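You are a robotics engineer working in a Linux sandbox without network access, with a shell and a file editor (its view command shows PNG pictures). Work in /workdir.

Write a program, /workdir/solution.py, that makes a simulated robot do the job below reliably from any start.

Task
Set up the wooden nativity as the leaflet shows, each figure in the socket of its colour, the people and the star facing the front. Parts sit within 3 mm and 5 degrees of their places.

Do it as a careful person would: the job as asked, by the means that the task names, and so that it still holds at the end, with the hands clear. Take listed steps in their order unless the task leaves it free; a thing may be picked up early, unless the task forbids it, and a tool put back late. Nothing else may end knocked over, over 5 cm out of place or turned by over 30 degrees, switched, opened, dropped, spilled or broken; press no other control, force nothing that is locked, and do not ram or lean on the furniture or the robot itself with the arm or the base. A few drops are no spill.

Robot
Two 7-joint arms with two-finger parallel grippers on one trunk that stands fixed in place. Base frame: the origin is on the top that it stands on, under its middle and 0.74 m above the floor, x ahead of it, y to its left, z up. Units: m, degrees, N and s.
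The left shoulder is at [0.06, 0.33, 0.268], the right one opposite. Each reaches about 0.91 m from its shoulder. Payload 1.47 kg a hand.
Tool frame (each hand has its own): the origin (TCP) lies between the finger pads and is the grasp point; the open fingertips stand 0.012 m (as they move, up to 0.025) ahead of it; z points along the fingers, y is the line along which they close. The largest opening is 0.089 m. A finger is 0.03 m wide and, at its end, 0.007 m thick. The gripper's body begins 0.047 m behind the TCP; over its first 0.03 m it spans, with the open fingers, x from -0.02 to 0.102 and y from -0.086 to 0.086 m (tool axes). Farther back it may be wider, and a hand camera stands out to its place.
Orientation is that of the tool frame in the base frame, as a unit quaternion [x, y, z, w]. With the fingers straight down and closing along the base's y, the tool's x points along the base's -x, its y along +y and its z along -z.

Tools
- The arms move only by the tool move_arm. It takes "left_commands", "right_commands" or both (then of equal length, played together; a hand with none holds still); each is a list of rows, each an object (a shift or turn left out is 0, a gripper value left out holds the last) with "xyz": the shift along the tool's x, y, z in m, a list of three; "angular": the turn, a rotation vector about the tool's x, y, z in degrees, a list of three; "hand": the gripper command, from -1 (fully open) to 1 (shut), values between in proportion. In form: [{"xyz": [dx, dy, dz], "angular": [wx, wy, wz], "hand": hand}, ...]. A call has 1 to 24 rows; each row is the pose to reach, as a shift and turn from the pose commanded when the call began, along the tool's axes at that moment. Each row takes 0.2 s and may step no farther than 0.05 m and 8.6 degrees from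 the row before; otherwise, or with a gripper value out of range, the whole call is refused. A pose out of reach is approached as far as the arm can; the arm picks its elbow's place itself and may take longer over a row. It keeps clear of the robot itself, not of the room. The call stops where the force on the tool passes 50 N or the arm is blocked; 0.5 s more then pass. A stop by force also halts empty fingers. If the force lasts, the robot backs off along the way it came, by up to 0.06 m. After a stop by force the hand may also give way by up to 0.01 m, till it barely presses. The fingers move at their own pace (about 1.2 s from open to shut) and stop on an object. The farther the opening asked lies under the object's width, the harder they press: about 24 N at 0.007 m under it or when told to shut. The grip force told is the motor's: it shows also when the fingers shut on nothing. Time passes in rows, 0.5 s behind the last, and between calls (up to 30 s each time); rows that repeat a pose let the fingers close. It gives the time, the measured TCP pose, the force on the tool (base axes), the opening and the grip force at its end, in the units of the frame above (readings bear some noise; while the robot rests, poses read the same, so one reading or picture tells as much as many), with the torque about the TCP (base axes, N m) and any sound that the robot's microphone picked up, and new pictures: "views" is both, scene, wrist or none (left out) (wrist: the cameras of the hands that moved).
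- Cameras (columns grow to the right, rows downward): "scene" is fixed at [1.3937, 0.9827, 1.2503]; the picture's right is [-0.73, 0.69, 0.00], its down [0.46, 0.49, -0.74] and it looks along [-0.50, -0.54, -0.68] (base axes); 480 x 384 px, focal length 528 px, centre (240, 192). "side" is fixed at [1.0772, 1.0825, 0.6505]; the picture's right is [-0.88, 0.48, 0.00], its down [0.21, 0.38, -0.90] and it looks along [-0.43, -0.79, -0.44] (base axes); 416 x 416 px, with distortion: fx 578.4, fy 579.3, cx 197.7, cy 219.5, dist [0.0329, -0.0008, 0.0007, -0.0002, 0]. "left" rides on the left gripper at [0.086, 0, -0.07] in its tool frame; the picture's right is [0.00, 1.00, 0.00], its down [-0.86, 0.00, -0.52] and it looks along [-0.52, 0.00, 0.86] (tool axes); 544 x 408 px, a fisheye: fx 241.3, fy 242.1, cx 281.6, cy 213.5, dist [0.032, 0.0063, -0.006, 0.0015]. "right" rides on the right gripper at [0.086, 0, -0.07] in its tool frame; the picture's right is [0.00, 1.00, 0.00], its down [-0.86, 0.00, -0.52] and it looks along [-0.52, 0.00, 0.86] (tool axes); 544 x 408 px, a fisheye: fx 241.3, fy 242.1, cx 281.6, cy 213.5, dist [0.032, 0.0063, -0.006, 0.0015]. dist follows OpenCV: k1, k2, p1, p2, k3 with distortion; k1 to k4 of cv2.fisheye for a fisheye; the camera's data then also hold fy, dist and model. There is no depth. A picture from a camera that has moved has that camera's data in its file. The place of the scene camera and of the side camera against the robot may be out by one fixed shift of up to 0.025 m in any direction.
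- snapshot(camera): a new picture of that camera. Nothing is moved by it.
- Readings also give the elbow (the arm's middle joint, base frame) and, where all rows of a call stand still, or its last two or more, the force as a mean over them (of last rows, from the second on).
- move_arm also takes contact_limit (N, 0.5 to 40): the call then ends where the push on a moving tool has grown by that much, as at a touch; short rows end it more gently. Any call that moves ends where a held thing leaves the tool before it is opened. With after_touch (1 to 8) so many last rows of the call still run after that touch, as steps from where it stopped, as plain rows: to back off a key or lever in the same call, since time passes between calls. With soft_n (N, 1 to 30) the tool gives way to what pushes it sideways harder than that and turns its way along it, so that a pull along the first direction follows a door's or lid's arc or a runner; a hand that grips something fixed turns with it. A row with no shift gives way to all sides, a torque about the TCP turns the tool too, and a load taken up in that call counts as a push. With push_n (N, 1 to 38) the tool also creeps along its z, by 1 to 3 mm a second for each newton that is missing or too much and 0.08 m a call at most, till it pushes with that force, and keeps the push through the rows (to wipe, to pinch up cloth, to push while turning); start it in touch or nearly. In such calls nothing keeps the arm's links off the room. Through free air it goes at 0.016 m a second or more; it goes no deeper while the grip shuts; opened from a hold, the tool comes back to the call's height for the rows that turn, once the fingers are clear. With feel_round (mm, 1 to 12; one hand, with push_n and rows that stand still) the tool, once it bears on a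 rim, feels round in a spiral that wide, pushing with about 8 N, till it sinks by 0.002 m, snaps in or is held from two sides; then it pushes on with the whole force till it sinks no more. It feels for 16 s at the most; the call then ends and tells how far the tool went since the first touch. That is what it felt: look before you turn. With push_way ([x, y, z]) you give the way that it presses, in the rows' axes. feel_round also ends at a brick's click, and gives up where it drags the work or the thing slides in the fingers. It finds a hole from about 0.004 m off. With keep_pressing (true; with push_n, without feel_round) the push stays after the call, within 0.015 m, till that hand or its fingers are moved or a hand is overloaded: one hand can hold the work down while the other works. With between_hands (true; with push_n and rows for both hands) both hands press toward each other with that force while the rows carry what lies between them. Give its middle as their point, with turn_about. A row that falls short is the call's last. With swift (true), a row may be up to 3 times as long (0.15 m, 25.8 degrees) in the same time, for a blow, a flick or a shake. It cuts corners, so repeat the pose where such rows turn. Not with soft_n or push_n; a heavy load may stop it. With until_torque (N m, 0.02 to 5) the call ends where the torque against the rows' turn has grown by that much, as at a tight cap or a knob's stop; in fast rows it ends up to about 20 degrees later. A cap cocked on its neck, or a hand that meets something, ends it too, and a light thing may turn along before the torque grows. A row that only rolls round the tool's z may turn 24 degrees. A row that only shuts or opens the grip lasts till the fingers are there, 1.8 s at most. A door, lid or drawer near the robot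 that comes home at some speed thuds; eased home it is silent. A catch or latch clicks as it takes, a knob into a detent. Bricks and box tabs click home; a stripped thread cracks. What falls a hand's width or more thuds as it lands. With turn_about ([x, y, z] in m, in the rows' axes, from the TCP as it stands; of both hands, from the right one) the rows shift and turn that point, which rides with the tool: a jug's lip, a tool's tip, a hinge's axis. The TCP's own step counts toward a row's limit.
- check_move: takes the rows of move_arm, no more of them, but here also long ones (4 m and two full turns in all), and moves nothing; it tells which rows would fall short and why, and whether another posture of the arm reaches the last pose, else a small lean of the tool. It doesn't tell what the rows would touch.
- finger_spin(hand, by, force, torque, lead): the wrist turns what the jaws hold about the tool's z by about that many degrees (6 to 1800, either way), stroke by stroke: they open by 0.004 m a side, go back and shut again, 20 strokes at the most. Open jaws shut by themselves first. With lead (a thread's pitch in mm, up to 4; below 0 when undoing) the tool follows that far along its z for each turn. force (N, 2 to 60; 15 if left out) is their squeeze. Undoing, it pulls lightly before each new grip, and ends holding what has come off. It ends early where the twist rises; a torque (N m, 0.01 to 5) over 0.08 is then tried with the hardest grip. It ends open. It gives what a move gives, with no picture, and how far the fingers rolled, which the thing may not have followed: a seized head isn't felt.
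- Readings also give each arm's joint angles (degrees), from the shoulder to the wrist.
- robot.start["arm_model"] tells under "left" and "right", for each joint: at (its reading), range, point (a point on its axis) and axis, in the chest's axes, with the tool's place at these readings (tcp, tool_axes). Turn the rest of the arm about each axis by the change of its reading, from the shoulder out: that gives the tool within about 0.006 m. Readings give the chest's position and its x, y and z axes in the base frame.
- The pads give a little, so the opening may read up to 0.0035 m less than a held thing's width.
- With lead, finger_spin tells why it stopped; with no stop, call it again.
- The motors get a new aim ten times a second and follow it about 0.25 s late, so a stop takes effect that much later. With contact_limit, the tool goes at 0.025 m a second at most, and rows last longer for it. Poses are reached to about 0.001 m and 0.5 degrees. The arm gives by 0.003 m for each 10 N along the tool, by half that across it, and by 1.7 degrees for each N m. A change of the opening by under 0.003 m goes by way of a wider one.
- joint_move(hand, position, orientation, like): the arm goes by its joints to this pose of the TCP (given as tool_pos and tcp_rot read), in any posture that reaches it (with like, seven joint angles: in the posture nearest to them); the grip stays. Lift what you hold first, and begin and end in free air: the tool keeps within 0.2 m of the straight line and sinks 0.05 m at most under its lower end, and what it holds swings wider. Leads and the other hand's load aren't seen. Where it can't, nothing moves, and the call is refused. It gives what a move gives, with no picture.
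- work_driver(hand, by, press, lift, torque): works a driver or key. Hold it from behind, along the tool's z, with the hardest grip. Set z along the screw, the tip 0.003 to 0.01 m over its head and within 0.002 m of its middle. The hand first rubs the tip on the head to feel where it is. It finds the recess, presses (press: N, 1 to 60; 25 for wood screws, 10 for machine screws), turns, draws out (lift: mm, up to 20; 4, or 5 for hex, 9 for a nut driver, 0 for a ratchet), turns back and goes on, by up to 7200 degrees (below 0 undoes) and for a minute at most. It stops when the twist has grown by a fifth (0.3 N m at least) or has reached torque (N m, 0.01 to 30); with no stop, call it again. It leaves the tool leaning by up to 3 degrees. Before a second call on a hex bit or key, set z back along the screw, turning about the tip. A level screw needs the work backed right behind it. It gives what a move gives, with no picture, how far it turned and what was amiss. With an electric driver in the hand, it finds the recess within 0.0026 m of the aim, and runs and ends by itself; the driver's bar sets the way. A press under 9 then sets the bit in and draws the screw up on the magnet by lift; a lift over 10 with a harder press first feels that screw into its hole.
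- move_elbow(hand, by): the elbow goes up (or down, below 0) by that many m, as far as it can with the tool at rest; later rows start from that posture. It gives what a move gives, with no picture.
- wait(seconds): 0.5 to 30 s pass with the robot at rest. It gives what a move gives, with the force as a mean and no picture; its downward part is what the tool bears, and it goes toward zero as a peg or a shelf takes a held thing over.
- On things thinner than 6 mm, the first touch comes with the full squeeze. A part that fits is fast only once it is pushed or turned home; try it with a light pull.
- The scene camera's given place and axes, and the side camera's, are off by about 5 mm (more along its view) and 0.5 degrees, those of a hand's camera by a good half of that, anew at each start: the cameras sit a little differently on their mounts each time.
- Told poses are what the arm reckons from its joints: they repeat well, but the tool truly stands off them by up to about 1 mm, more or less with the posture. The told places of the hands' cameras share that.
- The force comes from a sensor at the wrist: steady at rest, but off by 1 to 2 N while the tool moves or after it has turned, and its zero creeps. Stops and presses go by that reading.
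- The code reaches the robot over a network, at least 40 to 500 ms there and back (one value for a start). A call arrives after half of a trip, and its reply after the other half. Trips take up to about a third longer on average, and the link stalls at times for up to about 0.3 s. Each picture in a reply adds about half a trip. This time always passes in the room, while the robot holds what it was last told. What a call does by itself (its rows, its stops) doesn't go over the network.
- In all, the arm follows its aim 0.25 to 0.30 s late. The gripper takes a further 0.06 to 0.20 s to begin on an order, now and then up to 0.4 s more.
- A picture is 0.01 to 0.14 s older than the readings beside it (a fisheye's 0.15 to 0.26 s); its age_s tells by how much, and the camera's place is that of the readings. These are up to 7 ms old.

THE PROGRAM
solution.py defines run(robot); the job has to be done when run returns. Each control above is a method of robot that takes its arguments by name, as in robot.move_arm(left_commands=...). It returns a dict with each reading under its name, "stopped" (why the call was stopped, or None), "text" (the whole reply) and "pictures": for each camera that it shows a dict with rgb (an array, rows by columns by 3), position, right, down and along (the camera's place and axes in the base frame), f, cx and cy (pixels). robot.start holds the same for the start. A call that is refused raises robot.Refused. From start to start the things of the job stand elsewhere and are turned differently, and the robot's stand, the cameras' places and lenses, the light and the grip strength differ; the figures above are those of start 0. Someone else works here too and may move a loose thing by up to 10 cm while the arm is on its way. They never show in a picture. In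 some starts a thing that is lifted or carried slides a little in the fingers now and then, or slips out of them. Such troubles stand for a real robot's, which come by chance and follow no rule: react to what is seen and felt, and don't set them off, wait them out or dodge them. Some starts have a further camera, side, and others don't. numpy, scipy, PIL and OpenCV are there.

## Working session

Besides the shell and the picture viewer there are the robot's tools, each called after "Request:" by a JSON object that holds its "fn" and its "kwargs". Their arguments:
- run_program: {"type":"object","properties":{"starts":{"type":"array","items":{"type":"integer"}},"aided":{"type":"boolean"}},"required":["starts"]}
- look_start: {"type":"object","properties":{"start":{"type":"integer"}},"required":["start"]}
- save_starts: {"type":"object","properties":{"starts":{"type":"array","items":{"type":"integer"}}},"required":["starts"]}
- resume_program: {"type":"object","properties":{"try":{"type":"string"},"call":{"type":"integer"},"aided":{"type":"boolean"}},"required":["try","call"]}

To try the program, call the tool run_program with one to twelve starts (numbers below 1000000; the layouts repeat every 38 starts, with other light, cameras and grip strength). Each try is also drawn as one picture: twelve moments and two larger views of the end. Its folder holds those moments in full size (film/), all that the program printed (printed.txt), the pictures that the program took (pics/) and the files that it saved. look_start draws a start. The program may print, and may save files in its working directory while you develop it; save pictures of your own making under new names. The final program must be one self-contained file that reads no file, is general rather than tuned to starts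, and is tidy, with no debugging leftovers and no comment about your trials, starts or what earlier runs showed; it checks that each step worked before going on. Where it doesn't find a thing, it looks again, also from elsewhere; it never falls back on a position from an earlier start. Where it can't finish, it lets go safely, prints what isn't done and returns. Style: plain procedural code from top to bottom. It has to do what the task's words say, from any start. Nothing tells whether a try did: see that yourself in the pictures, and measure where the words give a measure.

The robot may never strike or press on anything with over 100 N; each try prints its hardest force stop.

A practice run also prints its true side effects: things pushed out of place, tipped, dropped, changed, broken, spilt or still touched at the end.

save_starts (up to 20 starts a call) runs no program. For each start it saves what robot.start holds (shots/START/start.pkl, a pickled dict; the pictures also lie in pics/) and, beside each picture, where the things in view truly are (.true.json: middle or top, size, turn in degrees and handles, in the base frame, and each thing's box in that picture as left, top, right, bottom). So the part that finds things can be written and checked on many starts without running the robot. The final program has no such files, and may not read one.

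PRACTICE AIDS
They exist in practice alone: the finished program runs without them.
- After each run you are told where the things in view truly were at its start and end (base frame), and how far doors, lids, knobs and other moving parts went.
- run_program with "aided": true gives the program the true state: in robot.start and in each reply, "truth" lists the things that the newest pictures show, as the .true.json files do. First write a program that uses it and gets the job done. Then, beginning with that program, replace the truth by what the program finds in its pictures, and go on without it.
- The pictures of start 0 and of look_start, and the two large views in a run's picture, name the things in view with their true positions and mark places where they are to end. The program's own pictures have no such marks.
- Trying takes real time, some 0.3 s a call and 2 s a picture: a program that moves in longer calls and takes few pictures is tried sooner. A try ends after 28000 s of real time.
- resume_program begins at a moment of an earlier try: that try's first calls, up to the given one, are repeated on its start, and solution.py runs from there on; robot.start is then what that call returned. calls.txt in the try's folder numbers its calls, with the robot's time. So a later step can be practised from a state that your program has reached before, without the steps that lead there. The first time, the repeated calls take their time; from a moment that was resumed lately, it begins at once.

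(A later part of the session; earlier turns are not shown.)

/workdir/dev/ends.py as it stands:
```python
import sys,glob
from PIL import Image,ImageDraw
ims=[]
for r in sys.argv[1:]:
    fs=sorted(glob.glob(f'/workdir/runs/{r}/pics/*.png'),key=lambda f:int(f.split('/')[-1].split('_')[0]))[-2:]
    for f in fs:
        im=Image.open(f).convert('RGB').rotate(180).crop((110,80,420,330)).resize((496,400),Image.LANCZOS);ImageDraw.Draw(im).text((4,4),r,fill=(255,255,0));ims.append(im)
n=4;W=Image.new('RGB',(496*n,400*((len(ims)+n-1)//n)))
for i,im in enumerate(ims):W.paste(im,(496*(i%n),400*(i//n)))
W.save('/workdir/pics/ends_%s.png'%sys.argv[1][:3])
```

Request:
{"fn": "run_program", "kwargs": {"starts": [392,393,394,397,399,400]}}

```text
start 392: the program ran to its end; ended at 946 s after 619 calls; force stops 0; side effects: none; picture: runs/046_start392/film.png
truly, at the start (base frame, m): nativity plinth middle [0.504, 0.009, 0.01], turned 92.0 degrees; painted back wall middle [0.436, -0.31, 0.057], turned 90.0 degrees; little fence middle [0.486, -0.36, 0.036], turned 90.0 degrees; stable post middle [0.46, -0.42, 0.066], turned 90.0 degrees; little fence middle [0.486, -0.26, 0.036], turned 90.0 degrees; stable post middle [0.46, -0.2, 0.066], turned 90.0 degrees; straw roof middle [0.623, -0.31, 0.031], turned 90.0 degrees; flowered gable middle [0.536, -0.34, 0.035], turned 90.0 degrees; gilt star middle [0.536, -0.21, 0.03], turned 90.0 degrees; mother figure middle [0.513, 0.32, 0.042], turned 90.0 degrees; father figure middle [0.434, 0.375, 0.042], turned 1.0 degrees; angel figure middle [0.452, 0.245, 0.042], turned 90.0 degrees; red king figure middle [0.513, 0.395, 0.042], turned 90.0 degrees; green king figure middle [0.453, 0.32, 0.042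], turned 90.0 degrees; purple king figure middle [0.513, 0.245, 0.042], turned 90.0 degrees; llama figure middle [0.573, 0.397, 0.044], turned 90.0 degrees
truly, at the end (base frame, m): nativity plinth middle [0.505, 0.009, 0.01], turned 92.0 degrees; painted back wall middle [0.427, 0.007, 0.057], turned 92.0 degrees; little fence middle [0.423, 0.128, 0.036], turned 92.0 degrees; stable post middle [0.499, -0.063, 0.066], turned 97.0 degrees; little fence middle [0.431, -0.114, 0.036], turned 92.0 degrees; stable post middle [0.495, 0.081, 0.066], turned 81.0 degrees; straw roof middle [0.465, 0.009, 0.109], turned 92.0 degrees; flowered gable middle [0.497, 0.009, 0.139], turned 92.0 degrees; gilt star middle [0.496, 0.009, 0.176], turned 92.0 degrees; mother figure middle [0.467, -0.033, 0.042], turned 92.0 degrees; father figure middle [0.464, 0.049, 0.042], turned 92.0 degrees; angel figure middle [0.562, -0.037, 0.042], turned 93.0 degrees; red king figure middle [0.56, 0.052, 0.042], turned 92.0 degrees; green king figure middle [0.558, 0.096, 0.042], turned 93.0 degrees; purple king figure middle [0.556, 0.141, 0.042], turned 92.0 degrees; llama figure middle [0.566, -0.105, 0.044], turned 92.0 degrees
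The nativity is set up.

start 393: the program ran to its end; ended at 1018 s after 606 calls; force stops 0; side effects: none; picture: runs/046_start393/film.png
truly, at the start (base frame, m): nativity plinth middle [0.513, 0.065, 0.01], turned 90.0 degrees; painted back wall middle [0.44, -0.253, 0.057], turned 87.0 degrees; little fence middle [0.487, -0.305, 0.036], turned 87.0 degrees; stable post middle [0.458, -0.364, 0.066], turned 87.0 degrees; little fence middle [0.493, -0.205, 0.036], turned 87.0 degrees; stable post middle [0.47, -0.144, 0.066], turned 87.0 degrees; straw roof middle [0.627, -0.262, 0.031], turned 87.0 degrees; flowered gable middle [0.519, -0.384, 0.035], turned -87.0 degrees; gilt star middle [0.527, -0.165, 0.03], turned -71.0 degrees; mother figure middle [0.513, 0.37, 0.042], turned 90.0 degrees; father figure middle [0.453, 0.445, 0.042], turned 90.0 degrees; angel figure middle [0.452, 0.295, 0.042], turned 90.0 degrees; red king figure middle [0.513, 0.431, 0.042], turned -55.0 degrees; green king figure middle [0.453, 0.37, 0.042], turned 90.0 degrees; purple king figure middle [0.513, 0.295, 0.042], turned 90.0 degrees; llama figure middle [0.573, 0.447, 0.044], turned 90.0 degrees
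truly, at the end (base frame, m): nativity plinth middle [0.514, 0.066, 0.01], turned 90.0 degrees; painted back wall middle [0.436, 0.066, 0.057], turned 90.0 degrees; little fence middle [0.436, 0.187, 0.036], turned 90.0 degrees; stable post middle [0.506, -0.006, 0.066], turned 93.0 degrees; little fence middle [0.435, -0.055, 0.036], turned 89.0 degrees; stable post middle [0.506, 0.138, 0.066], turned 82.0 degrees; straw roof middle [0.474, 0.066, 0.109], turned 90.0 degrees; flowered gable middle [0.505, 0.067, 0.139], turned 89.0 degrees; gilt star middle [0.505, 0.067, 0.176], turned -90.0 degrees; mother figure middle [0.474, 0.025, 0.042], turned 90.0 degrees; father figure middle [0.474, 0.106, 0.042], turned 91.0 degrees; angel figure middle [0.569, 0.018, 0.042], turned 91.0 degrees; red king figure middle [0.57, 0.106, 0.042], turned 90.0 degrees; green king figure middle [0.57, 0.151, 0.042], turned 89.0 degrees; purple king figure middle [0.57, 0.196, 0.042], turned 90.0 degrees; llama figure middle [0.57, -0.051, 0.044], turned 90.0 degrees
The nativity is set up.

start 394: the program ran to its end; ended at 1071 s after 686 calls; force stops 0; side effects: none; picture: runs/046_start394/film.png
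truly, at the start (base frame, m): nativity plinth middle [0.513, 0.015, 0.01], turned 90.0 degrees; painted back wall middle [0.431, -0.305, 0.057], turned 90.0 degrees; little fence middle [0.481, -0.355, 0.036], turned 90.0 degrees; stable post middle [0.455, -0.415, 0.066], turned 90.0 degrees; little fence middle [0.481, -0.255, 0.036], turned 90.0 degrees; stable post middle [0.455, -0.195, 0.066], turned 90.0 degrees; straw roof middle [0.618, -0.305, 0.031], turned 90.0 degrees; flowered gable middle [0.683, -0.051, 0.027], turned -119.0 degrees; gilt star middle [0.531, -0.205, 0.03], turned 90.0 degrees; mother figure middle [0.513, 0.32, 0.042], turned 90.0 degrees; father figure middle [0.453, 0.395, 0.042], turned 90.0 degrees; angel figure middle [0.452, 0.245, 0.042], turned 90.0 degrees; red king figure middle [0.513, 0.395, 0.042], turned 90.0 degrees; green king figure middle [0.453, 0.32, 0.042], turned 90.0 degrees; purple king figure middle [0.513, 0.245, 0.042], turned 90.0 degrees; llama figure middle [0.573, 0.397, 0.044], turned 90.0 degrees
truly, at the end (base frame, m): nativity plinth middle [0.513, 0.013, 0.01], turned 90.0 degrees; painted back wall middle [0.435, 0.013, 0.057], turned 90.0 degrees; little fence middle [0.435, -0.108, 0.036], turned 90.0 degrees; stable post middle [0.506, -0.059, 0.066], turned 104.0 degrees; little fence middle [0.436, 0.135, 0.036], turned 90.0 degrees; stable post middle [0.505, 0.085, 0.066], turned 96.0 degrees; straw roof middle [0.474, 0.014, 0.109], turned 90.0 degrees; flowered gable middle [0.505, 0.013, 0.139], turned 90.0 degrees; gilt star middle [0.506, 0.013, 0.176], turned 90.0 degrees; mother figure middle [0.473, -0.028, 0.042], turned 90.0 degrees; father figure middle [0.474, 0.054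, 0.042], turned 90.0 degrees; angel figure middle [0.569, -0.035, 0.042], turned 91.0 degrees; red king figure middle [0.57, 0.053, 0.042], turned 90.0 degrees; green king figure middle [0.569, 0.098, 0.042], turned 91.0 degrees; purple king figure middle [0.569, 0.144, 0.042], turned 90.0 degrees; llama figure middle [0.57, -0.103, 0.044], turned 90.0 degrees
The nativity is set up.

start 397: the program ran to its end; ended at 975 s after 605 calls; force stops 0; side effects: none; picture: runs/046_start397/film.png
truly, at the start (base frame, m): nativity plinth middle [0.491, -0.038, 0.01], turned 92.0 degrees; painted back wall middle [0.431, -0.355, 0.057], turned 90.0 degrees; little fence middle [0.481, -0.405, 0.036], turned 90.0 degrees; stable post middle [0.455, -0.465, 0.066], turned 90.0 degrees; little fence middle [0.481, -0.305, 0.036], turned 90.0 degrees; stable post middle [0.455, -0.245, 0.066], turned 90.0 degrees; straw roof middle [0.618, -0.355, 0.031], turned 90.0 degrees; flowered gable middle [0.337, -0.491, 0.027], turned 107.0 degrees; gilt star middle [0.531, -0.255, 0.03], turned 90.0 degrees; mother figure middle [0.495, 0.262, 0.042], turned 91.0 degrees; father figure middle [0.434, 0.347, 0.042], turned -180.0 degrees; angel figure middle [0.436, 0.186, 0.042], turned 91.0 degrees; red king figure middle [0.493, 0.337, 0.042], turned 91.0 degrees; green king figure middle [0.435, 0.261, 0.042], turned 91.0 degrees; purple king figure middle [0.497, 0.187, 0.042], turned 91.0 degrees; llama figure middle [0.556, 0.353, 0.044], turned 113.0 degrees
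truly, at the end (base frame, m): nativity plinth middle [0.491, -0.038, 0.01], turned 92.0 degrees; painted back wall middle [0.413, -0.04, 0.057], turned 91.0 degrees; little fence middle [0.41, 0.081, 0.036], turned 91.0 degrees; stable post middle [0.481, 0.034, 0.066], turned 95.0 degrees; little fence middle [0.417, -0.161, 0.036], turned 91.0 degrees; stable post middle [0.485, -0.111, 0.066], turned 75.0 degrees; straw roof middle [0.451, -0.039, 0.109], turned 92.0 degrees; flowered gable middle [0.483, -0.038, 0.139], turned 91.0 degrees; gilt star middle [0.483, -0.039, 0.176], turned 92.0 degrees; mother figure middle [0.452, -0.081, 0.042], turned 92.0 degrees; father figure middle [0.45, 0.001, 0.042], turned 91.0 degrees; angel figure middle [0.548, -0.084, 0.042], turned 92.0 degrees; red king figure middle [0.546, 0.004, 0.042], turned 91.0 degrees; green king figure middle [0.545, 0.049, 0.042], turned 92.0 degrees; purple king figure middle [0.544, 0.094, 0.042], turned 92.0 degrees; llama figure middle [0.55, -0.153, 0.044], turned 92.0 degrees
The nativity is set up.

start 399: the program ran to its end; ended at 964 s after 624 calls; force stops 0; side effects: none; picture: runs/046_start399/film.png
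truly, at the start (base frame, m): nativity plinth middle [0.51, 0.002, 0.01], turned 89.0 degrees; painted back wall middle [0.431, -0.317, 0.057], turned 89.0 degrees; little fence middle [0.48, -0.369, 0.036], turned 89.0 degrees; stable post middle [0.453, -0.428, 0.066], turned 89.0 degrees; little fence middle [0.482, -0.269, 0.036], turned 89.0 degrees; stable post middle [0.457, -0.208, 0.066], turned 89.0 degrees; straw roof middle [0.618, -0.322, 0.031], turned 89.0 degrees; flowered gable middle [0.53, -0.35, 0.035], turned 89.0 degrees; gilt star middle [0.533, -0.22, 0.03], turned 89.0 degrees; mother figure middle [0.513, 0.32, 0.042], turned 90.0 degrees; father figure middle [0.453, 0.395, 0.042], turned 90.0 degrees; angel figure middle [0.452, 0.245, 0.042], turned 90.0 degrees; red king figure middle [0.532, 0.388, 0.042], turned 0.0 degrees; green king figure middle [0.453, 0.32, 0.042], turned 90.0 degrees; purple king figure middle [0.513, 0.245, 0.042], turned 90.0 degrees; llama figure middle [0.573, 0.397, 0.044], turned 90.0 degrees
truly, at the end (base frame, m): nativity plinth middle [0.51, 0.003, 0.01], turned 89.0 degrees; painted back wall middle [0.431, 0.004, 0.057], turned 89.0 degrees; little fence middle [0.434, 0.126, 0.036], turned 89.0 degrees; stable post middle [0.501, -0.069, 0.066], turned 88.0 degrees; little fence middle [0.43, -0.117, 0.036], turned 89.0 degrees; stable post middle [0.503, 0.075, 0.066], turned 100.0 degrees; straw roof middle [0.47, 0.004, 0.109], turned 89.0 degrees; flowered gable middle [0.502, 0.003, 0.139], turned 89.0 degrees; gilt star middle [0.502, 0.004, 0.176], turned 89.0 degrees; mother figure middle [0.469, -0.038, 0.042], turned 89.0 degrees; father figure middle [0.47, 0.045, 0.042], turned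 89.0 degrees; angel figure middle [0.565, -0.046, 0.042], turned 89.0 degrees; red king figure middle [0.567, 0.042, 0.042], turned 89.0 degrees; green king figure middle [0.567, 0.087, 0.042], turned 90.0 degrees; purple king figure middle [0.567, 0.133, 0.042], turned 89.0 degrees; llama figure middle [0.564, -0.115, 0.044], turned 89.0 degrees
The nativity is set up.

start 400: the program ran to its end; ended at 1695 s after 836 calls; force stops 0; side effects: none; picture: runs/046_start400/film.png
truly, at the start (base frame, m): nativity plinth middle [0.54, 0.02, 0.01], turned -6.0 degrees; painted back wall middle [0.44, -0.262, 0.057], turned 92.0 degrees; little fence middle [0.492, -0.31, 0.036], turned 92.0 degrees; stable post middle [0.469, -0.371, 0.066], turned 92.0 degrees; little fence middle [0.488, -0.21, 0.036], turned 92.0 degrees; stable post middle [0.46, -0.151, 0.066], turned 92.0 degrees; straw roof middle [0.627, -0.254, 0.031], turned 92.0 degrees; flowered gable middle [0.258, -0.343, 0.027], turned 148.0 degrees; gilt star middle [0.518, -0.146, 0.03], turned -30.0 degrees; mother figure middle [0.513, 0.37, 0.042], turned 90.0 degrees; father figure middle [0.453, 0.445, 0.042], turned 90.0 degrees; angel figure middle [0.452, 0.295, 0.042], turned 90.0 degrees; red king figure middle [0.513, 0.445, 0.042], turned 90.0 degrees; green king figure middle [0.453, 0.37, 0.042], turned 90.0 degrees; purple king figure middle [0.513, 0.295, 0.042], turned 90.0 degrees; llama figure middle [0.573, 0.447, 0.044], turned 90.0 degrees
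truly, at the end (base frame, m): nativity plinth middle [0.54, 0.02, 0.01], turned -6.0 degrees; painted back wall middle [0.549, 0.097, 0.057], turned -6.0 degrees; little fence middle [0.669, 0.084, 0.036], turned 174.0 degrees; stable post middle [0.47, 0.035, 0.066], turned 95.0 degrees; little fence middle [0.428, 0.11, 0.036], turned -7.0 degrees; stable post middle [0.613, 0.019, 0.066], turned 79.0 degrees; straw roof middle [0.545, 0.06, 0.109], turned -6.0 degrees; flowered gable middle [0.541, 0.027, 0.139], turned -6.0 degrees; gilt star middle [0.54, 0.027, 0.176], turned -6.0 degrees; mother figure middle [0.504, 0.063, 0.042], turned -6.0 degrees; father figure middle [0.586, 0.055, 0.042], turned -6.0 degrees; angel figure middle [0.486, -0.03, 0.042], turned -6.0 degrees; red king figure middle [0.573, -0.041, 0.042], turned -6.0 degrees; green king figure middle [0.619, -0.046, 0.042], turned -6.0 degrees; purple king figure middle [0.663, -0.051, 0.042], turned -6.0 degrees; llama figure middle [0.419, -0.023, 0.044], turned -7.0 degrees
manger: the fingers met something
roof: it does not go in
star: the plinth is no longer where it was
red king: it met something
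The nativity is set up.
```

```bash
cd /workdir; python3 dev/ends.py 046_start392 046_start393 046_start394 046_start397 046_start399 046_start400
cat > dev/chk.py <<'E'
import numpy as np,sys
N="wall fence post fence post roof gable star mother father angel red green purple llama".split()
P=dict(wall=[(0,78)],fence=[(-121,78),(121,78)],post=[(-72,8),(72,8)],roof=[(0,41)],gable=[(0,8)],star=[(0,8)],mother=[(-41,40)],father=[(41,40)],angel=[(-48,-55.3)],red=[(40,-56)],green=[(85,-56)],purple=[(130,-56)],llama=[(-116.5,-56)])
for l in sys.stdin:
    s,r=l.split(':');v=np.array(r.replace(',',' ').split(),float).reshape(-1,3);a=np.radians(v[0,2]);R=np.array([[np.cos(a),-np.sin(a)],[np.sin(a),np.cos(a)]])
    d=[min(np.linalg.norm((t[:2]-v[0,:2])@R-p) for p in P[n]) for n,t in zip(N,v[1:],strict=True)]
    y=[0 if n=='post' else abs((t[2]-v[0,2]+m/2)%m-m/2) for n,t in zip(N,v[1:]) for m in [180 if n in('fence','star') else 360]]
    print(s,'max mm %.1f %s'%(max(d),N[np.argmax(d)]),'max deg %.0f %s'%(max(y),N[np.argmax(y)]))
E
python3 dev/chk.py <<'E'
386: 515 -35 90, 437 -35 90, 437 -156 90, 507 37 92, 436 86 90, 507 -107 105, 475 -35 90, 507 -35 90, 507 -35 90, 475 -77 91, 475 6 91, 571 -82 94, 571 5 91, 571 50 91, 570 96 90, 572 -152 90
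387: 513 -35 90, 435 -35 90, 434 86 90, 505 -106 105, 435 -156 90, 505 37 79, 473 -34 90, 506 -34 90, 507 -34 -90, 473 -76 90, 473 6 90, 569 -83 91, 569 5 91, 568 51 90, 569 95 91, 569 -152 90
389: 513 -35 90, 435 -34 90, 436 87 90, 506 37 77, 436 -155 90, 505 -107 91, 473 -34 90, 506 -35 90, 506 -35 90, 473 -76 90, 474 7 90, 569 -82 91, 570 5 90, 570 50 90, 569 95 90, 569 -152 90
390: 573 -18 -180, 573 -96 -180, 694 -96 0, 645 -26 97, 451 -96 0, 501 -26 86, 574 -58 180, 574 -26 -180, 574 -26 180, 614 -59 -180, 532 -59 180, 620 37 -179, 533 38 179, 487 38 -180, 442 38 -179, 689 38 -180
391: 513 -35 90, 435 -35 90, 435 -156 90, 505 -107 101, 436 86 90, 505 37 94, 473 -35 90, 505 -34 90, 505 -34 90, 473 -77 90, 474 6 90, 569 -83 91, 570 5 90, 570 50 90, 570 95 90, 570 -152 90
392: 505 9 92, 427 7 92, 423 128 92, 499 -63 97, 431 -114 92, 495 81 81, 465 9 92, 497 9 92, 496 9 92, 467 -33 92, 464 49 92, 562 -37 93, 560 52 92, 558 96 93, 556 141 92, 566 -105 92
393: 514 66 90, 436 66 90, 436 187 90, 506 -6 93, 435 -55 89, 506 138 82, 474 66 90, 505 67 89, 505 67 -90, 474 25 90, 474 106 91, 569 18 91, 570 106 90, 570 151 89, 570 196 90, 570 -51 90
394: 513 13 90, 435 13 90, 435 -108 90, 506 -59 104, 436 135 90, 505 85 96, 474 14 90, 505 13 90, 506 13 90, 473 -28 90, 474 54 90, 569 -35 91, 570 53 90, 569 98 91, 569 144 90, 570 -103 90
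397: 491 -38 92, 413 -40 91, 410 81 91, 481 34 95, 417 -161 91, 485 -111 75, 451 -39 92, 483 -38 91, 483 -39 92, 452 -81 92, 450 1 91, 548 -84 92, 546 4 91, 545 49 92, 544 94 92, 550 -153 92
399: 510 3 89, 431 4 89, 434 126 89, 501 -69 88, 430 -117 89, 503 75 100, 470 4 89, 502 3 89, 502 4 89, 469 -38 89, 470 45 89, 565 -46 89, 567 42 89, 567 87 90, 567 133 89, 564 -115 89
400: 540 20 -6, 549 97 -6, 669 84 174, 470 35 95, 428 110 -7, 613 19 79, 545 60 -6, 541 27 -6, 540 27 -6, 504 63 -6, 586 55 -6, 486 -30 -6, 573 -41 -6, 619 -46 -6, 663 -51 -6, 419 -23 -7
E
```

```text
386 max mm 1.4 purple max deg 4 angel
387 max mm 2.2 star max deg 1 angel
389 max mm 1.4 fence max deg 1 angel
390 max mm 1.4 roof max deg 1 angel
391 max mm 1.1 llama max deg 1 angel
392 max mm 1.7 roof max deg 1 angel
393 max mm 1.4 gable max deg 1 fence
394 max mm 2.2 roof max deg 1 angel
397 max mm 1.6 purple max deg 1 wall
399 max mm 1.6 purple max deg 1 green
400 max mm 1.8 purple max deg 1 fence
```

View /workdir/pics/ends_046.png

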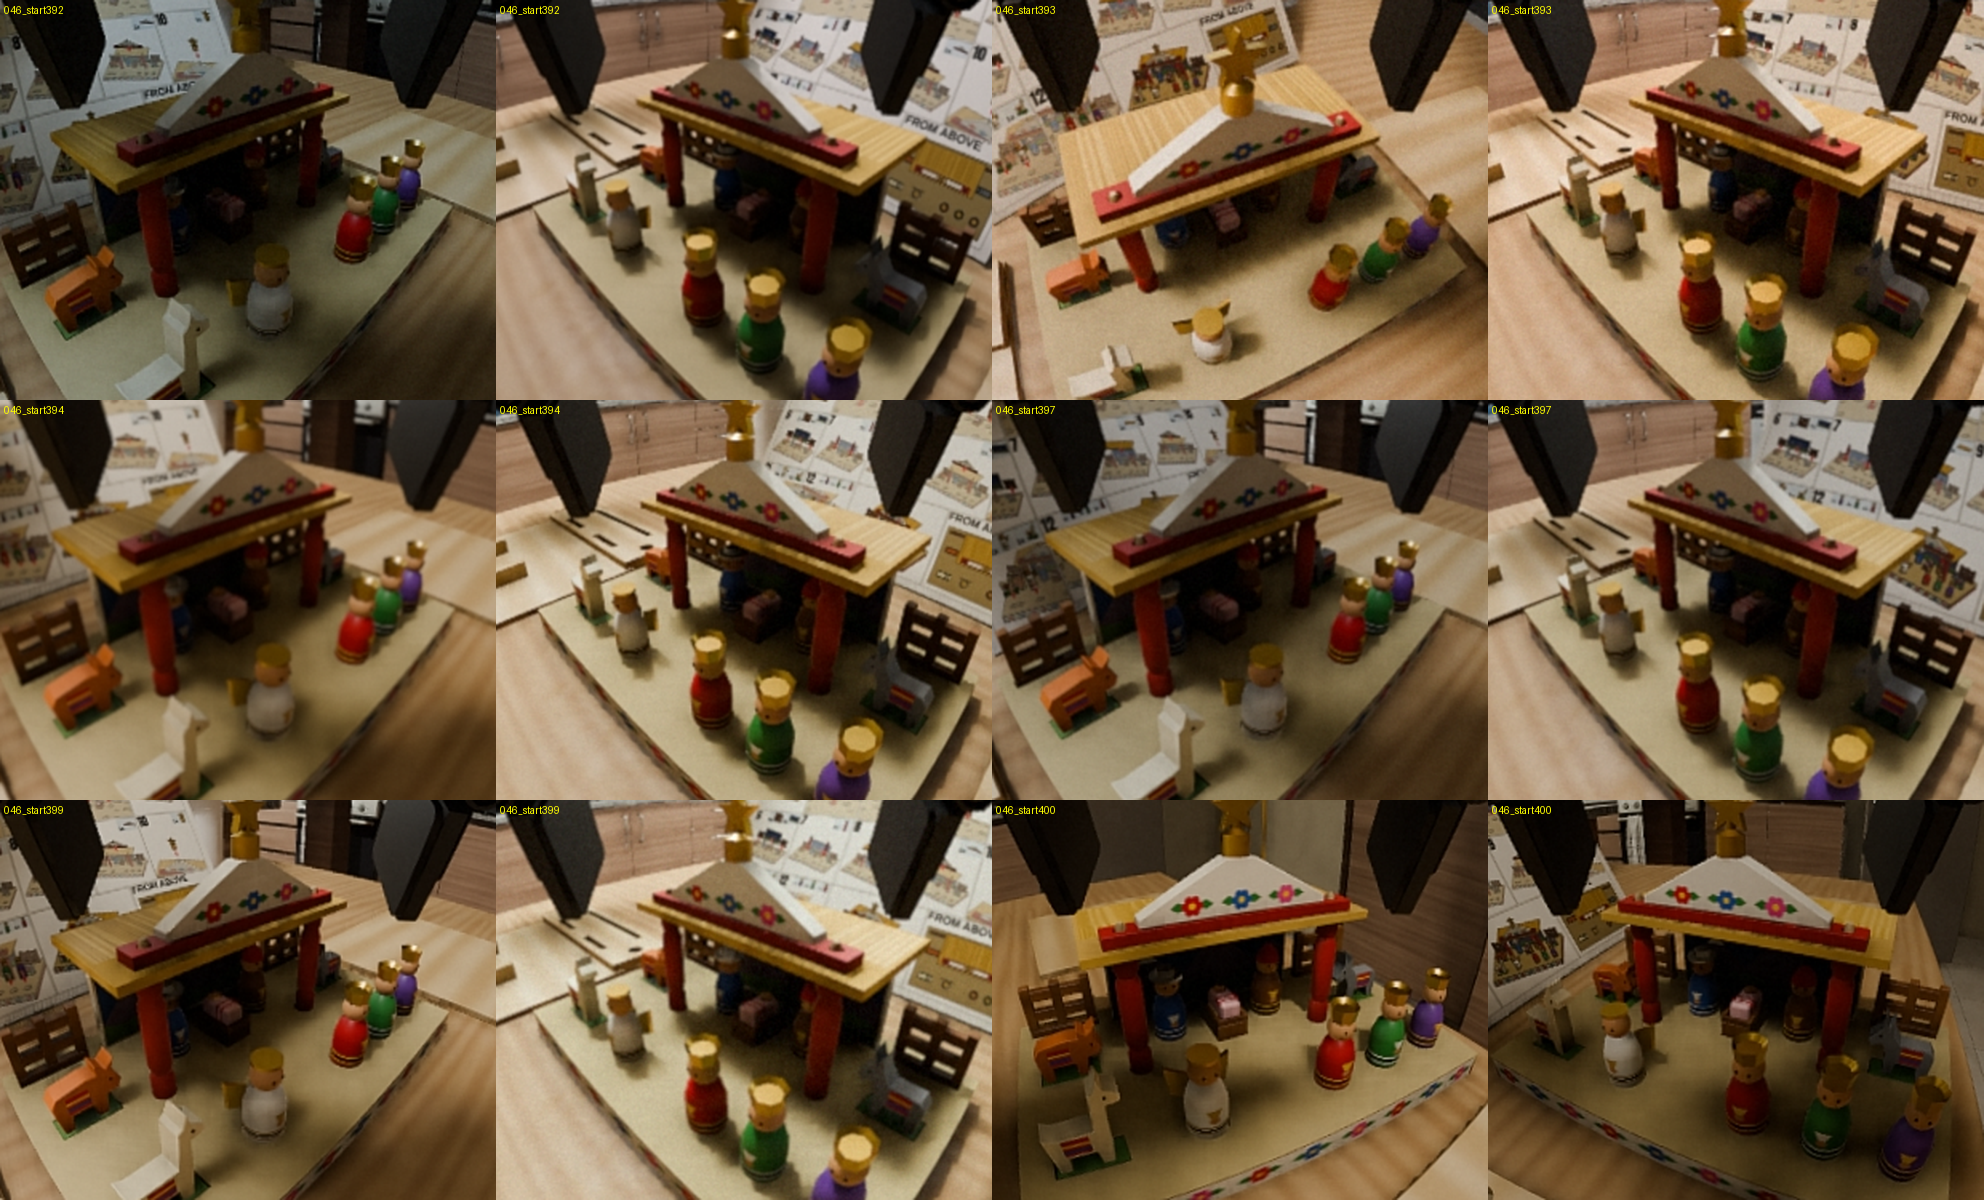

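View /workdir/runs/046_start400/film.png

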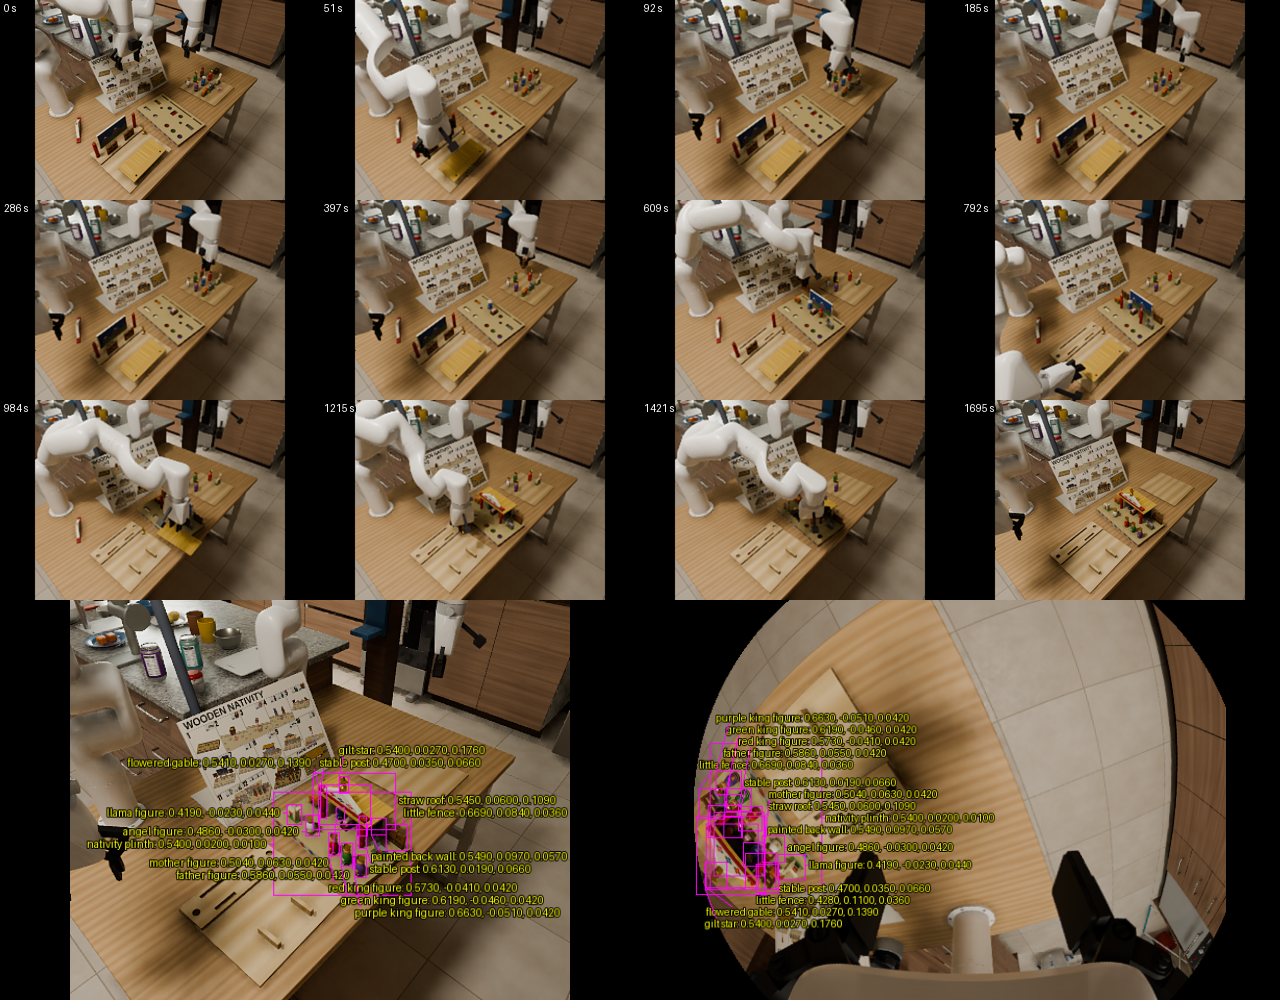

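Request:
{"fn": "run_program", "kwargs": {"starts": [401,403,406,409,413,416]}}

```text
start 401: the program ran to its end; ended at 997 s after 658 calls; force stops 0; side effects: none; picture: runs/047_start401/film.png
truly, at the start (base frame, m): nativity plinth middle [0.513, -0.035, 0.01], turned 90.0 degrees; painted back wall middle [0.423, -0.359, 0.057], turned 84.0 degrees; little fence middle [0.468, -0.414, 0.036], turned 84.0 degrees; stable post middle [0.437, -0.471, 0.066], turned 84.0 degrees; little fence middle [0.478, -0.314, 0.036], turned 84.0 degrees; stable post middle [0.458, -0.252, 0.066], turned 84.0 degrees; straw roof middle [0.609, -0.377, 0.031], turned 84.0 degrees; flowered gable middle [0.52, -0.399, 0.035], turned 84.0 degrees; gilt star middle [0.532, -0.269, 0.03], turned 84.0 degrees; mother figure middle [0.513, 0.27, 0.042], turned 90.0 degrees; father figure middle [0.441, 0.344, 0.042], turned 160.0 degrees; angel figure middle [0.452, 0.195, 0.042], turned 90.0 degrees; red king figure middle [0.497, 0.36, 0.042], turned -97.0 degrees; green king figure middle [0.453, 0.27, 0.042], turned 90.0 degrees; purple king figure middle [0.513, 0.195, 0.042], turned 90.0 degrees; llama figure middle [0.573, 0.347, 0.044], turned 90.0 degrees
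truly, at the end (base frame, m): nativity plinth middle [0.513, -0.035, 0.01], turned 90.0 degrees; painted back wall middle [0.435, -0.034, 0.057], turned 90.0 degrees; little fence middle [0.435, 0.087, 0.036], turned 90.0 degrees; stable post middle [0.506, 0.037, 0.066], turned 94.0 degrees; little fence middle [0.435, -0.155, 0.036], turned 90.0 degrees; stable post middle [0.505, -0.107, 0.066], turned 99.0 degrees; straw roof middle [0.473, -0.034, 0.109], turned 90.0 degrees; flowered gable middle [0.505, -0.035, 0.139], turned 90.0 degrees; gilt star middle [0.506, -0.034, 0.176], turned 90.0 degrees; mother figure middle [0.473, -0.076, 0.042], turned 90.0 degrees; father figure middle [0.474, 0.006, 0.042], turned 89.0 degrees; angel figure middle [0.569, -0.083, 0.042], turned 92.0 degrees; red king figure middle [0.57, 0.005, 0.042], turned 90.0 degrees; green king figure middle [0.57, 0.05, 0.042], turned 90.0 degrees; purple king figure middle [0.57, 0.095, 0.042], turned 90.0 degrees; llama figure middle [0.569, -0.152, 0.044], turned 90.0 degrees
The nativity is set up.

start 403: the program ran to its end; ended at 1118 s after 724 calls; force stops 0; side effects: none; picture: runs/047_start403/film.png
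truly, at the start (base frame, m): nativity plinth middle [0.513, -0.035, 0.01], turned 90.0 degrees; painted back wall middle [0.434, -0.365, 0.057], turned 88.0 degrees; little fence middle [0.482, -0.416, 0.036], turned 88.0 degrees; stable post middle [0.455, -0.476, 0.066], turned 88.0 degrees; little fence middle [0.485, -0.316, 0.036], turned 88.0 degrees; stable post middle [0.461, -0.256, 0.066], turned 88.0 degrees; straw roof middle [0.621, -0.37, 0.031], turned 88.0 degrees; flowered gable middle [0.533, -0.398, 0.035], turned 88.0 degrees; gilt star middle [0.536, -0.268, 0.03], turned 88.0 degrees; mother figure middle [0.513, 0.27, 0.042], turned 90.0 degrees; father figure middle [0.444, 0.362, 0.042], turned 7.0 degrees; angel figure middle [0.452, 0.195, 0.042], turned 90.0 degrees; red king figure middle [0.513, 0.345, 0.042], turned 90.0 degrees; green king figure middle [0.453, 0.27, 0.042], turned 90.0 degrees; purple king figure middle [0.513, 0.195, 0.042], turned 90.0 degrees; llama figure middle [0.573, 0.347, 0.044], turned 90.0 degrees
truly, at the end (base frame, m): nativity plinth middle [0.514, -0.035, 0.01], turned 90.0 degrees; painted back wall middle [0.436, -0.034, 0.057], turned 90.0 degrees; little fence middle [0.436, 0.087, 0.036], turned 90.0 degrees; stable post middle [0.506, 0.037, 0.066], turned 91.0 degrees; little fence middle [0.436, -0.155, 0.036], turned 90.0 degrees; stable post middle [0.506, -0.106, 0.066], turned 98.0 degrees; straw roof middle [0.474, -0.035, 0.109], turned 90.0 degrees; flowered gable middle [0.506, -0.034, 0.139], turned 90.0 degrees; gilt star middle [0.506, -0.034, 0.176], turned 90.0 degrees; mother figure middle [0.473, -0.076, 0.042], turned 90.0 degrees; father figure middle [0.474, 0.006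, 0.042], turned 90.0 degrees; angel figure middle [0.569, -0.082, 0.042], turned 91.0 degrees; red king figure middle [0.57, 0.006, 0.042], turned 90.0 degrees; green king figure middle [0.57, 0.05, 0.042], turned 90.0 degrees; purple king figure middle [0.57, 0.095, 0.042], turned 91.0 degrees; llama figure middle [0.57, -0.151, 0.044], turned 90.0 degrees
father: it has slipped out
The nativity is set up.

start 406: the program ran to its end; ended at 1053 s after 654 calls; force stops 0; side effects: none; picture: runs/047_start406/film.png
truly, at the start (base frame, m): nativity plinth middle [0.498, -0.043, 0.01], turned -3.0 degrees; painted back wall middle [0.381, -0.305, 0.057], turned 90.0 degrees; little fence middle [0.431, -0.355, 0.036], turned 90.0 degrees; stable post middle [0.405, -0.415, 0.066], turned 90.0 degrees; little fence middle [0.431, -0.255, 0.036], turned 90.0 degrees; stable post middle [0.405, -0.195, 0.066], turned 90.0 degrees; straw roof middle [0.568, -0.305, 0.031], turned 90.0 degrees; flowered gable middle [0.293, -0.32, 0.027], turned 67.0 degrees; gilt star middle [0.481, -0.205, 0.03], turned 90.0 degrees; mother figure middle [0.463, 0.32, 0.042], turned 90.0 degrees; father figure middle [0.403, 0.395, 0.042], turned 90.0 degrees; angel figure middle [0.402, 0.245, 0.042], turned 90.0 degrees; red king figure middle [0.463, 0.395, 0.042], turned 90.0 degrees; green king figure middle [0.403, 0.32, 0.042], turned 90.0 degrees; purple king figure middle [0.463, 0.245, 0.042], turned 90.0 degrees; llama figure middle [0.532, 0.409, 0.044], turned 30.0 degrees
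truly, at the end (base frame, m): nativity plinth middle [0.498, -0.043, 0.01], turned -3.0 degrees; painted back wall middle [0.502, 0.035, 0.057], turned -3.0 degrees; little fence middle [0.381, 0.04, 0.036], turned 177.0 degrees; stable post middle [0.427, -0.031, 0.066], turned 89.0 degrees; little fence middle [0.623, 0.029, 0.036], turned -3.0 degrees; stable post middle [0.571, -0.038, 0.066], turned 96.0 degrees; straw roof middle [0.5, -0.002, 0.109], turned -3.0 degrees; flowered gable middle [0.499, -0.034, 0.139], turned -3.0 degrees; gilt star middle [0.499, -0.034, 0.176], turned -3.0 degrees; mother figure middle [0.46, -0.001, 0.042], turned -3.0 degrees; father figure middle [0.541, -0.005, 0.042], turned -3.0 degrees; angel figure middle [0.448, -0.096, 0.042], turned -2.0 degrees; red king figure middle [0.536, -0.101, 0.042], turned -3.0 degrees; green king figure middle [0.58, -0.103, 0.042], turned -2.0 degrees; purple king figure middle [0.625, -0.106, 0.042], turned -3.0 degrees; llama figure middle [0.379, -0.094, 0.044], turned -3.0 degrees
The nativity is set up.

start 409: the program ran to its end; ended at 1112 s after 673 calls; force stops 0; side effects: none; picture: runs/047_start409/film.png
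truly, at the start (base frame, m): nativity plinth middle [0.546, 0.018, 0.01], turned -176.0 degrees; painted back wall middle [0.431, -0.255, 0.057], turned 90.0 degrees; little fence middle [0.481, -0.305, 0.036], turned 90.0 degrees; stable post middle [0.455, -0.365, 0.066], turned 90.0 degrees; little fence middle [0.481, -0.205, 0.036], turned 90.0 degrees; stable post middle [0.455, -0.145, 0.066], turned 90.0 degrees; straw roof middle [0.618, -0.255, 0.031], turned 90.0 degrees; flowered gable middle [0.483, -0.472, 0.027], turned 15.0 degrees; gilt star middle [0.531, -0.155, 0.03], turned 90.0 degrees; mother figure middle [0.513, 0.37, 0.042], turned 90.0 degrees; father figure middle [0.453, 0.445, 0.042], turned 90.0 degrees; angel figure middle [0.452, 0.295, 0.042], turned 90.0 degrees; red king figure middle [0.513, 0.445, 0.042], turned 90.0 degrees; green king figure middle [0.453, 0.37, 0.042], turned 90.0 degrees; purple king figure middle [0.513, 0.295, 0.042], turned 90.0 degrees; llama figure middle [0.573, 0.447, 0.044], turned 90.0 degrees
truly, at the end (base frame, m): nativity plinth middle [0.548, 0.018, 0.01], turned -176.0 degrees; painted back wall middle [0.553, -0.06, 0.057], turned -176.0 degrees; little fence middle [0.674, -0.051, 0.036], turned 4.0 degrees; stable post middle [0.62, 0.016, 0.066], turned 81.0 degrees; little fence middle [0.432, -0.068, 0.036], turned 4.0 degrees; stable post middle [0.477, 0.005, 0.066], turned 104.0 degrees; straw roof middle [0.551, -0.022, 0.109], turned -176.0 degrees; flowered gable middle [0.548, 0.011, 0.139], turned -176.0 degrees; gilt star middle [0.548, 0.011, 0.176], turned 4.0 degrees; mother figure middle [0.592, -0.019, 0.042], turned -176.0 degrees; father figure middle [0.51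, -0.024, 0.042], turned -176.0 degrees; angel figure middle [0.592, 0.077, 0.042], turned -176.0 degrees; red king figure middle [0.504, 0.072, 0.042], turned -176.0 degrees; green king figure middle [0.459, 0.069, 0.042], turned -176.0 degrees; purple king figure middle [0.415, 0.066, 0.042], turned -176.0 degrees; llama figure middle [0.661, 0.082, 0.044], turned -176.0 degrees
The nativity is set up.

start 413: the program ran to its end; ended at 1109 s after 614 calls; force stops 0; side effects: none; picture: runs/047_start413/film.png
truly, at the start (base frame, m): nativity plinth middle [0.513, 0.065, 0.01], turned 90.0 degrees; painted back wall middle [0.442, -0.257, 0.057], turned 91.0 degrees; little fence middle [0.494, -0.306, 0.036], turned 91.0 degrees; stable post middle [0.469, -0.367, 0.066], turned 91.0 degrees; little fence middle [0.491, -0.206, 0.036], turned 91.0 degrees; stable post middle [0.464, -0.147, 0.066], turned 91.0 degrees; straw roof middle [0.629, -0.253, 0.031], turned 91.0 degrees; flowered gable middle [0.354, -0.225, 0.027], turned 84.0 degrees; gilt star middle [0.54, -0.155, 0.03], turned 91.0 degrees; mother figure middle [0.513, 0.37, 0.042], turned 90.0 degrees; father figure middle [0.453, 0.445, 0.042], turned 90.0 degrees; angel figure middle [0.452, 0.295, 0.042], turned 90.0 degrees; red king figure middle [0.508, 0.431, 0.042], turned -158.0 degrees; green king figure middle [0.453, 0.37, 0.042], turned 90.0 degrees; purple king figure middle [0.513, 0.295, 0.042], turned 90.0 degrees; llama figure middle [0.573, 0.447, 0.044], turned 90.0 degrees
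truly, at the end (base frame, m): nativity plinth middle [0.513, 0.066, 0.01], turned 90.0 degrees; painted back wall middle [0.435, 0.067, 0.057], turned 90.0 degrees; little fence middle [0.435, 0.187, 0.036], turned 90.0 degrees; stable post middle [0.505, -0.006, 0.066], turned 78.0 degrees; little fence middle [0.435, -0.054, 0.036], turned 90.0 degrees; stable post middle [0.506, 0.138, 0.066], turned 93.0 degrees; straw roof middle [0.474, 0.067, 0.109], turned 90.0 degrees; flowered gable middle [0.506, 0.067, 0.139], turned 90.0 degrees; gilt star middle [0.506, 0.067, 0.176], turned 90.0 degrees; mother figure middle [0.473, 0.025, 0.042], turned 90.0 degrees; father figure middle [0.473, 0.107, 0.042], turned 90.0 degrees; angel figure middle [0.569, 0.017, 0.042], turned 92.0 degrees; red king figure middle [0.57, 0.106, 0.042], turned 89.0 degrees; green king figure middle [0.57, 0.151, 0.042], turned 89.0 degrees; purple king figure middle [0.569, 0.196, 0.042], turned 89.0 degrees; llama figure middle [0.569, -0.051, 0.044], turned 90.0 degrees
The nativity is set up.

start 416: the program ran to its end; ended at 1030 s after 658 calls; force stops 0; side effects: none; picture: runs/047_start416/film.png
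truly, at the start (base frame, m): nativity plinth middle [0.513, -0.035, 0.01], turned 90.0 degrees; painted back wall middle [0.425, -0.355, 0.057], turned 90.0 degrees; little fence middle [0.475, -0.405, 0.036], turned 90.0 degrees; stable post middle [0.449, -0.465, 0.066], turned 90.0 degrees; little fence middle [0.475, -0.305, 0.036], turned 90.0 degrees; stable post middle [0.448, -0.245, 0.066], turned 90.0 degrees; straw roof middle [0.612, -0.354, 0.031], turned 90.0 degrees; flowered gable middle [0.375, -0.354, 0.027], turned -90.0 degrees; gilt star middle [0.525, -0.254, 0.03], turned 90.0 degrees; mother figure middle [0.513, 0.27, 0.042], turned 90.0 degrees; father figure middle [0.453, 0.345, 0.042], turned 90.0 degrees; angel figure middle [0.452, 0.195, 0.042], turned 90.0 degrees; red king figure middle [0.513, 0.345, 0.042], turned 90.0 degrees; green king figure middle [0.453, 0.27, 0.042], turned 90.0 degrees; purple king figure middle [0.513, 0.195, 0.042], turned 90.0 degrees; llama figure middle [0.573, 0.347, 0.044], turned 90.0 degrees
truly, at the end (base frame, m): nativity plinth middle [0.513, -0.033, 0.01], turned 90.0 degrees; painted back wall middle [0.436, -0.033, 0.057], turned 90.0 degrees; little fence middle [0.436, 0.088, 0.036], turned 90.0 degrees; stable post middle [0.506, 0.039, 0.066], turned 103.0 degrees; little fence middle [0.435, -0.154, 0.036], turned 90.0 degrees; stable post middle [0.505, -0.105, 0.066], turned 102.0 degrees; straw roof middle [0.473, -0.033, 0.109], turned 90.0 degrees; flowered gable middle [0.505, -0.033, 0.139], turned 90.0 degrees; gilt star middle [0.505, -0.033, 0.176], turned 90.0 degrees; mother figure middle [0.473, -0.073, 0.042], turned 90.0 degrees; father figure middle [0.474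, 0.008, 0.042], turned 90.0 degrees; angel figure middle [0.569, -0.081, 0.042], turned 91.0 degrees; red king figure middle [0.57, 0.007, 0.042], turned 90.0 degrees; green king figure middle [0.57, 0.052, 0.042], turned 90.0 degrees; purple king figure middle [0.57, 0.096, 0.042], turned 89.0 degrees; llama figure middle [0.569, -0.15, 0.044], turned 90.0 degrees
The nativity is set up.
```

```bash
cd /workdir; python3 dev/ends.py 047_start401 047_start403 047_start406 047_start409 047_start413 047_start416
python3 dev/chk.py <<'E'
401: 513 -35 90, 435 -34 90, 435 87 90, 506 37 94, 435 -155 90, 505 -107 99, 473 -34 90, 505 -35 90, 506 -34 90, 473 -76 90, 474 6 89, 569 -83 92, 570 5 90, 570 50 90, 570 95 90, 569 -152 90
403: 514 -35 90, 436 -34 90, 436 87 90, 506 37 91, 436 -155 90, 506 -106 98, 474 -35 90, 506 -34 90, 506 -34 90, 473 -76 90, 474 6 90, 569 -82 91, 570 6 90, 570 50 90, 570 95 91, 570 -151 90
406: 498 -43 -3, 502 35 -3, 381 40 177, 427 -31 89, 623 29 -3, 571 -38 96, 500 -2 -3, 499 -34 -3, 499 -34 -3, 460 -1 -3, 541 -5 -3, 448 -96 -2, 536 -101 -3, 580 -103 -2, 625 -106 -3, 379 -94 -3
409: 548 18 -176, 553 -60 -176, 674 -51 4, 620 16 81, 432 -68 4, 477 5 104, 551 -22 -176, 548 11 -176, 548 11 4, 592 -19 -176, 510 -24 -176, 592 77 -176, 504 72 -176, 459 69 -176, 415 66 -176, 661 82 -176
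413: 513 66 90, 435 67 90, 435 187 90, 505 -6 78, 435 -54 90, 506 138 93, 474 67 90, 506 67 90, 506 67 90, 473 25 90, 473 107 90, 569 17 92, 570 106 89, 570 151 89, 569 196 89, 569 -51 90
416: 513 -33 90, 436 -33 90, 436 88 90, 506 39 103, 435 -154 90, 505 -105 102, 473 -33 90, 505 -33 90, 505 -33 90, 473 -73 90, 474 8 90, 569 -81 91, 570 7 90, 570 52 90, 570 96 89, 569 -150 90
E
cmp solution.py runs/047_start416/solution.py && cmp solution.py runs/046_start392/solution.py && echo same; grep -n -i "pickle\|open(\|truth\|#D\|note(\|start [0-9]\|trial\|earlier run" solution.py; grep -n "print(" solution.py; awk 'length>120' solution.py | wc -l
```

```text
401 max mm 1.4 star max deg 2 angel
403 max mm 1.0 angel max deg 1 angel
406 max mm 1.3 fence max deg 1 angel
409 max mm 1.3 purple max deg 0 wall
413 max mm 2.2 roof max deg 2 angel
416 max mm 1.4 purple max deg 1 angel
same
2153:            print(f"{part.name}: {trouble}")
2203:        print("Stopped:", trouble)
2209:        print("The hands could not be taken aside:", trouble)
2210:    print("Not done: " + ", ".join(part.name for part in undone) if undone else "The nativity is set up.")
0
```

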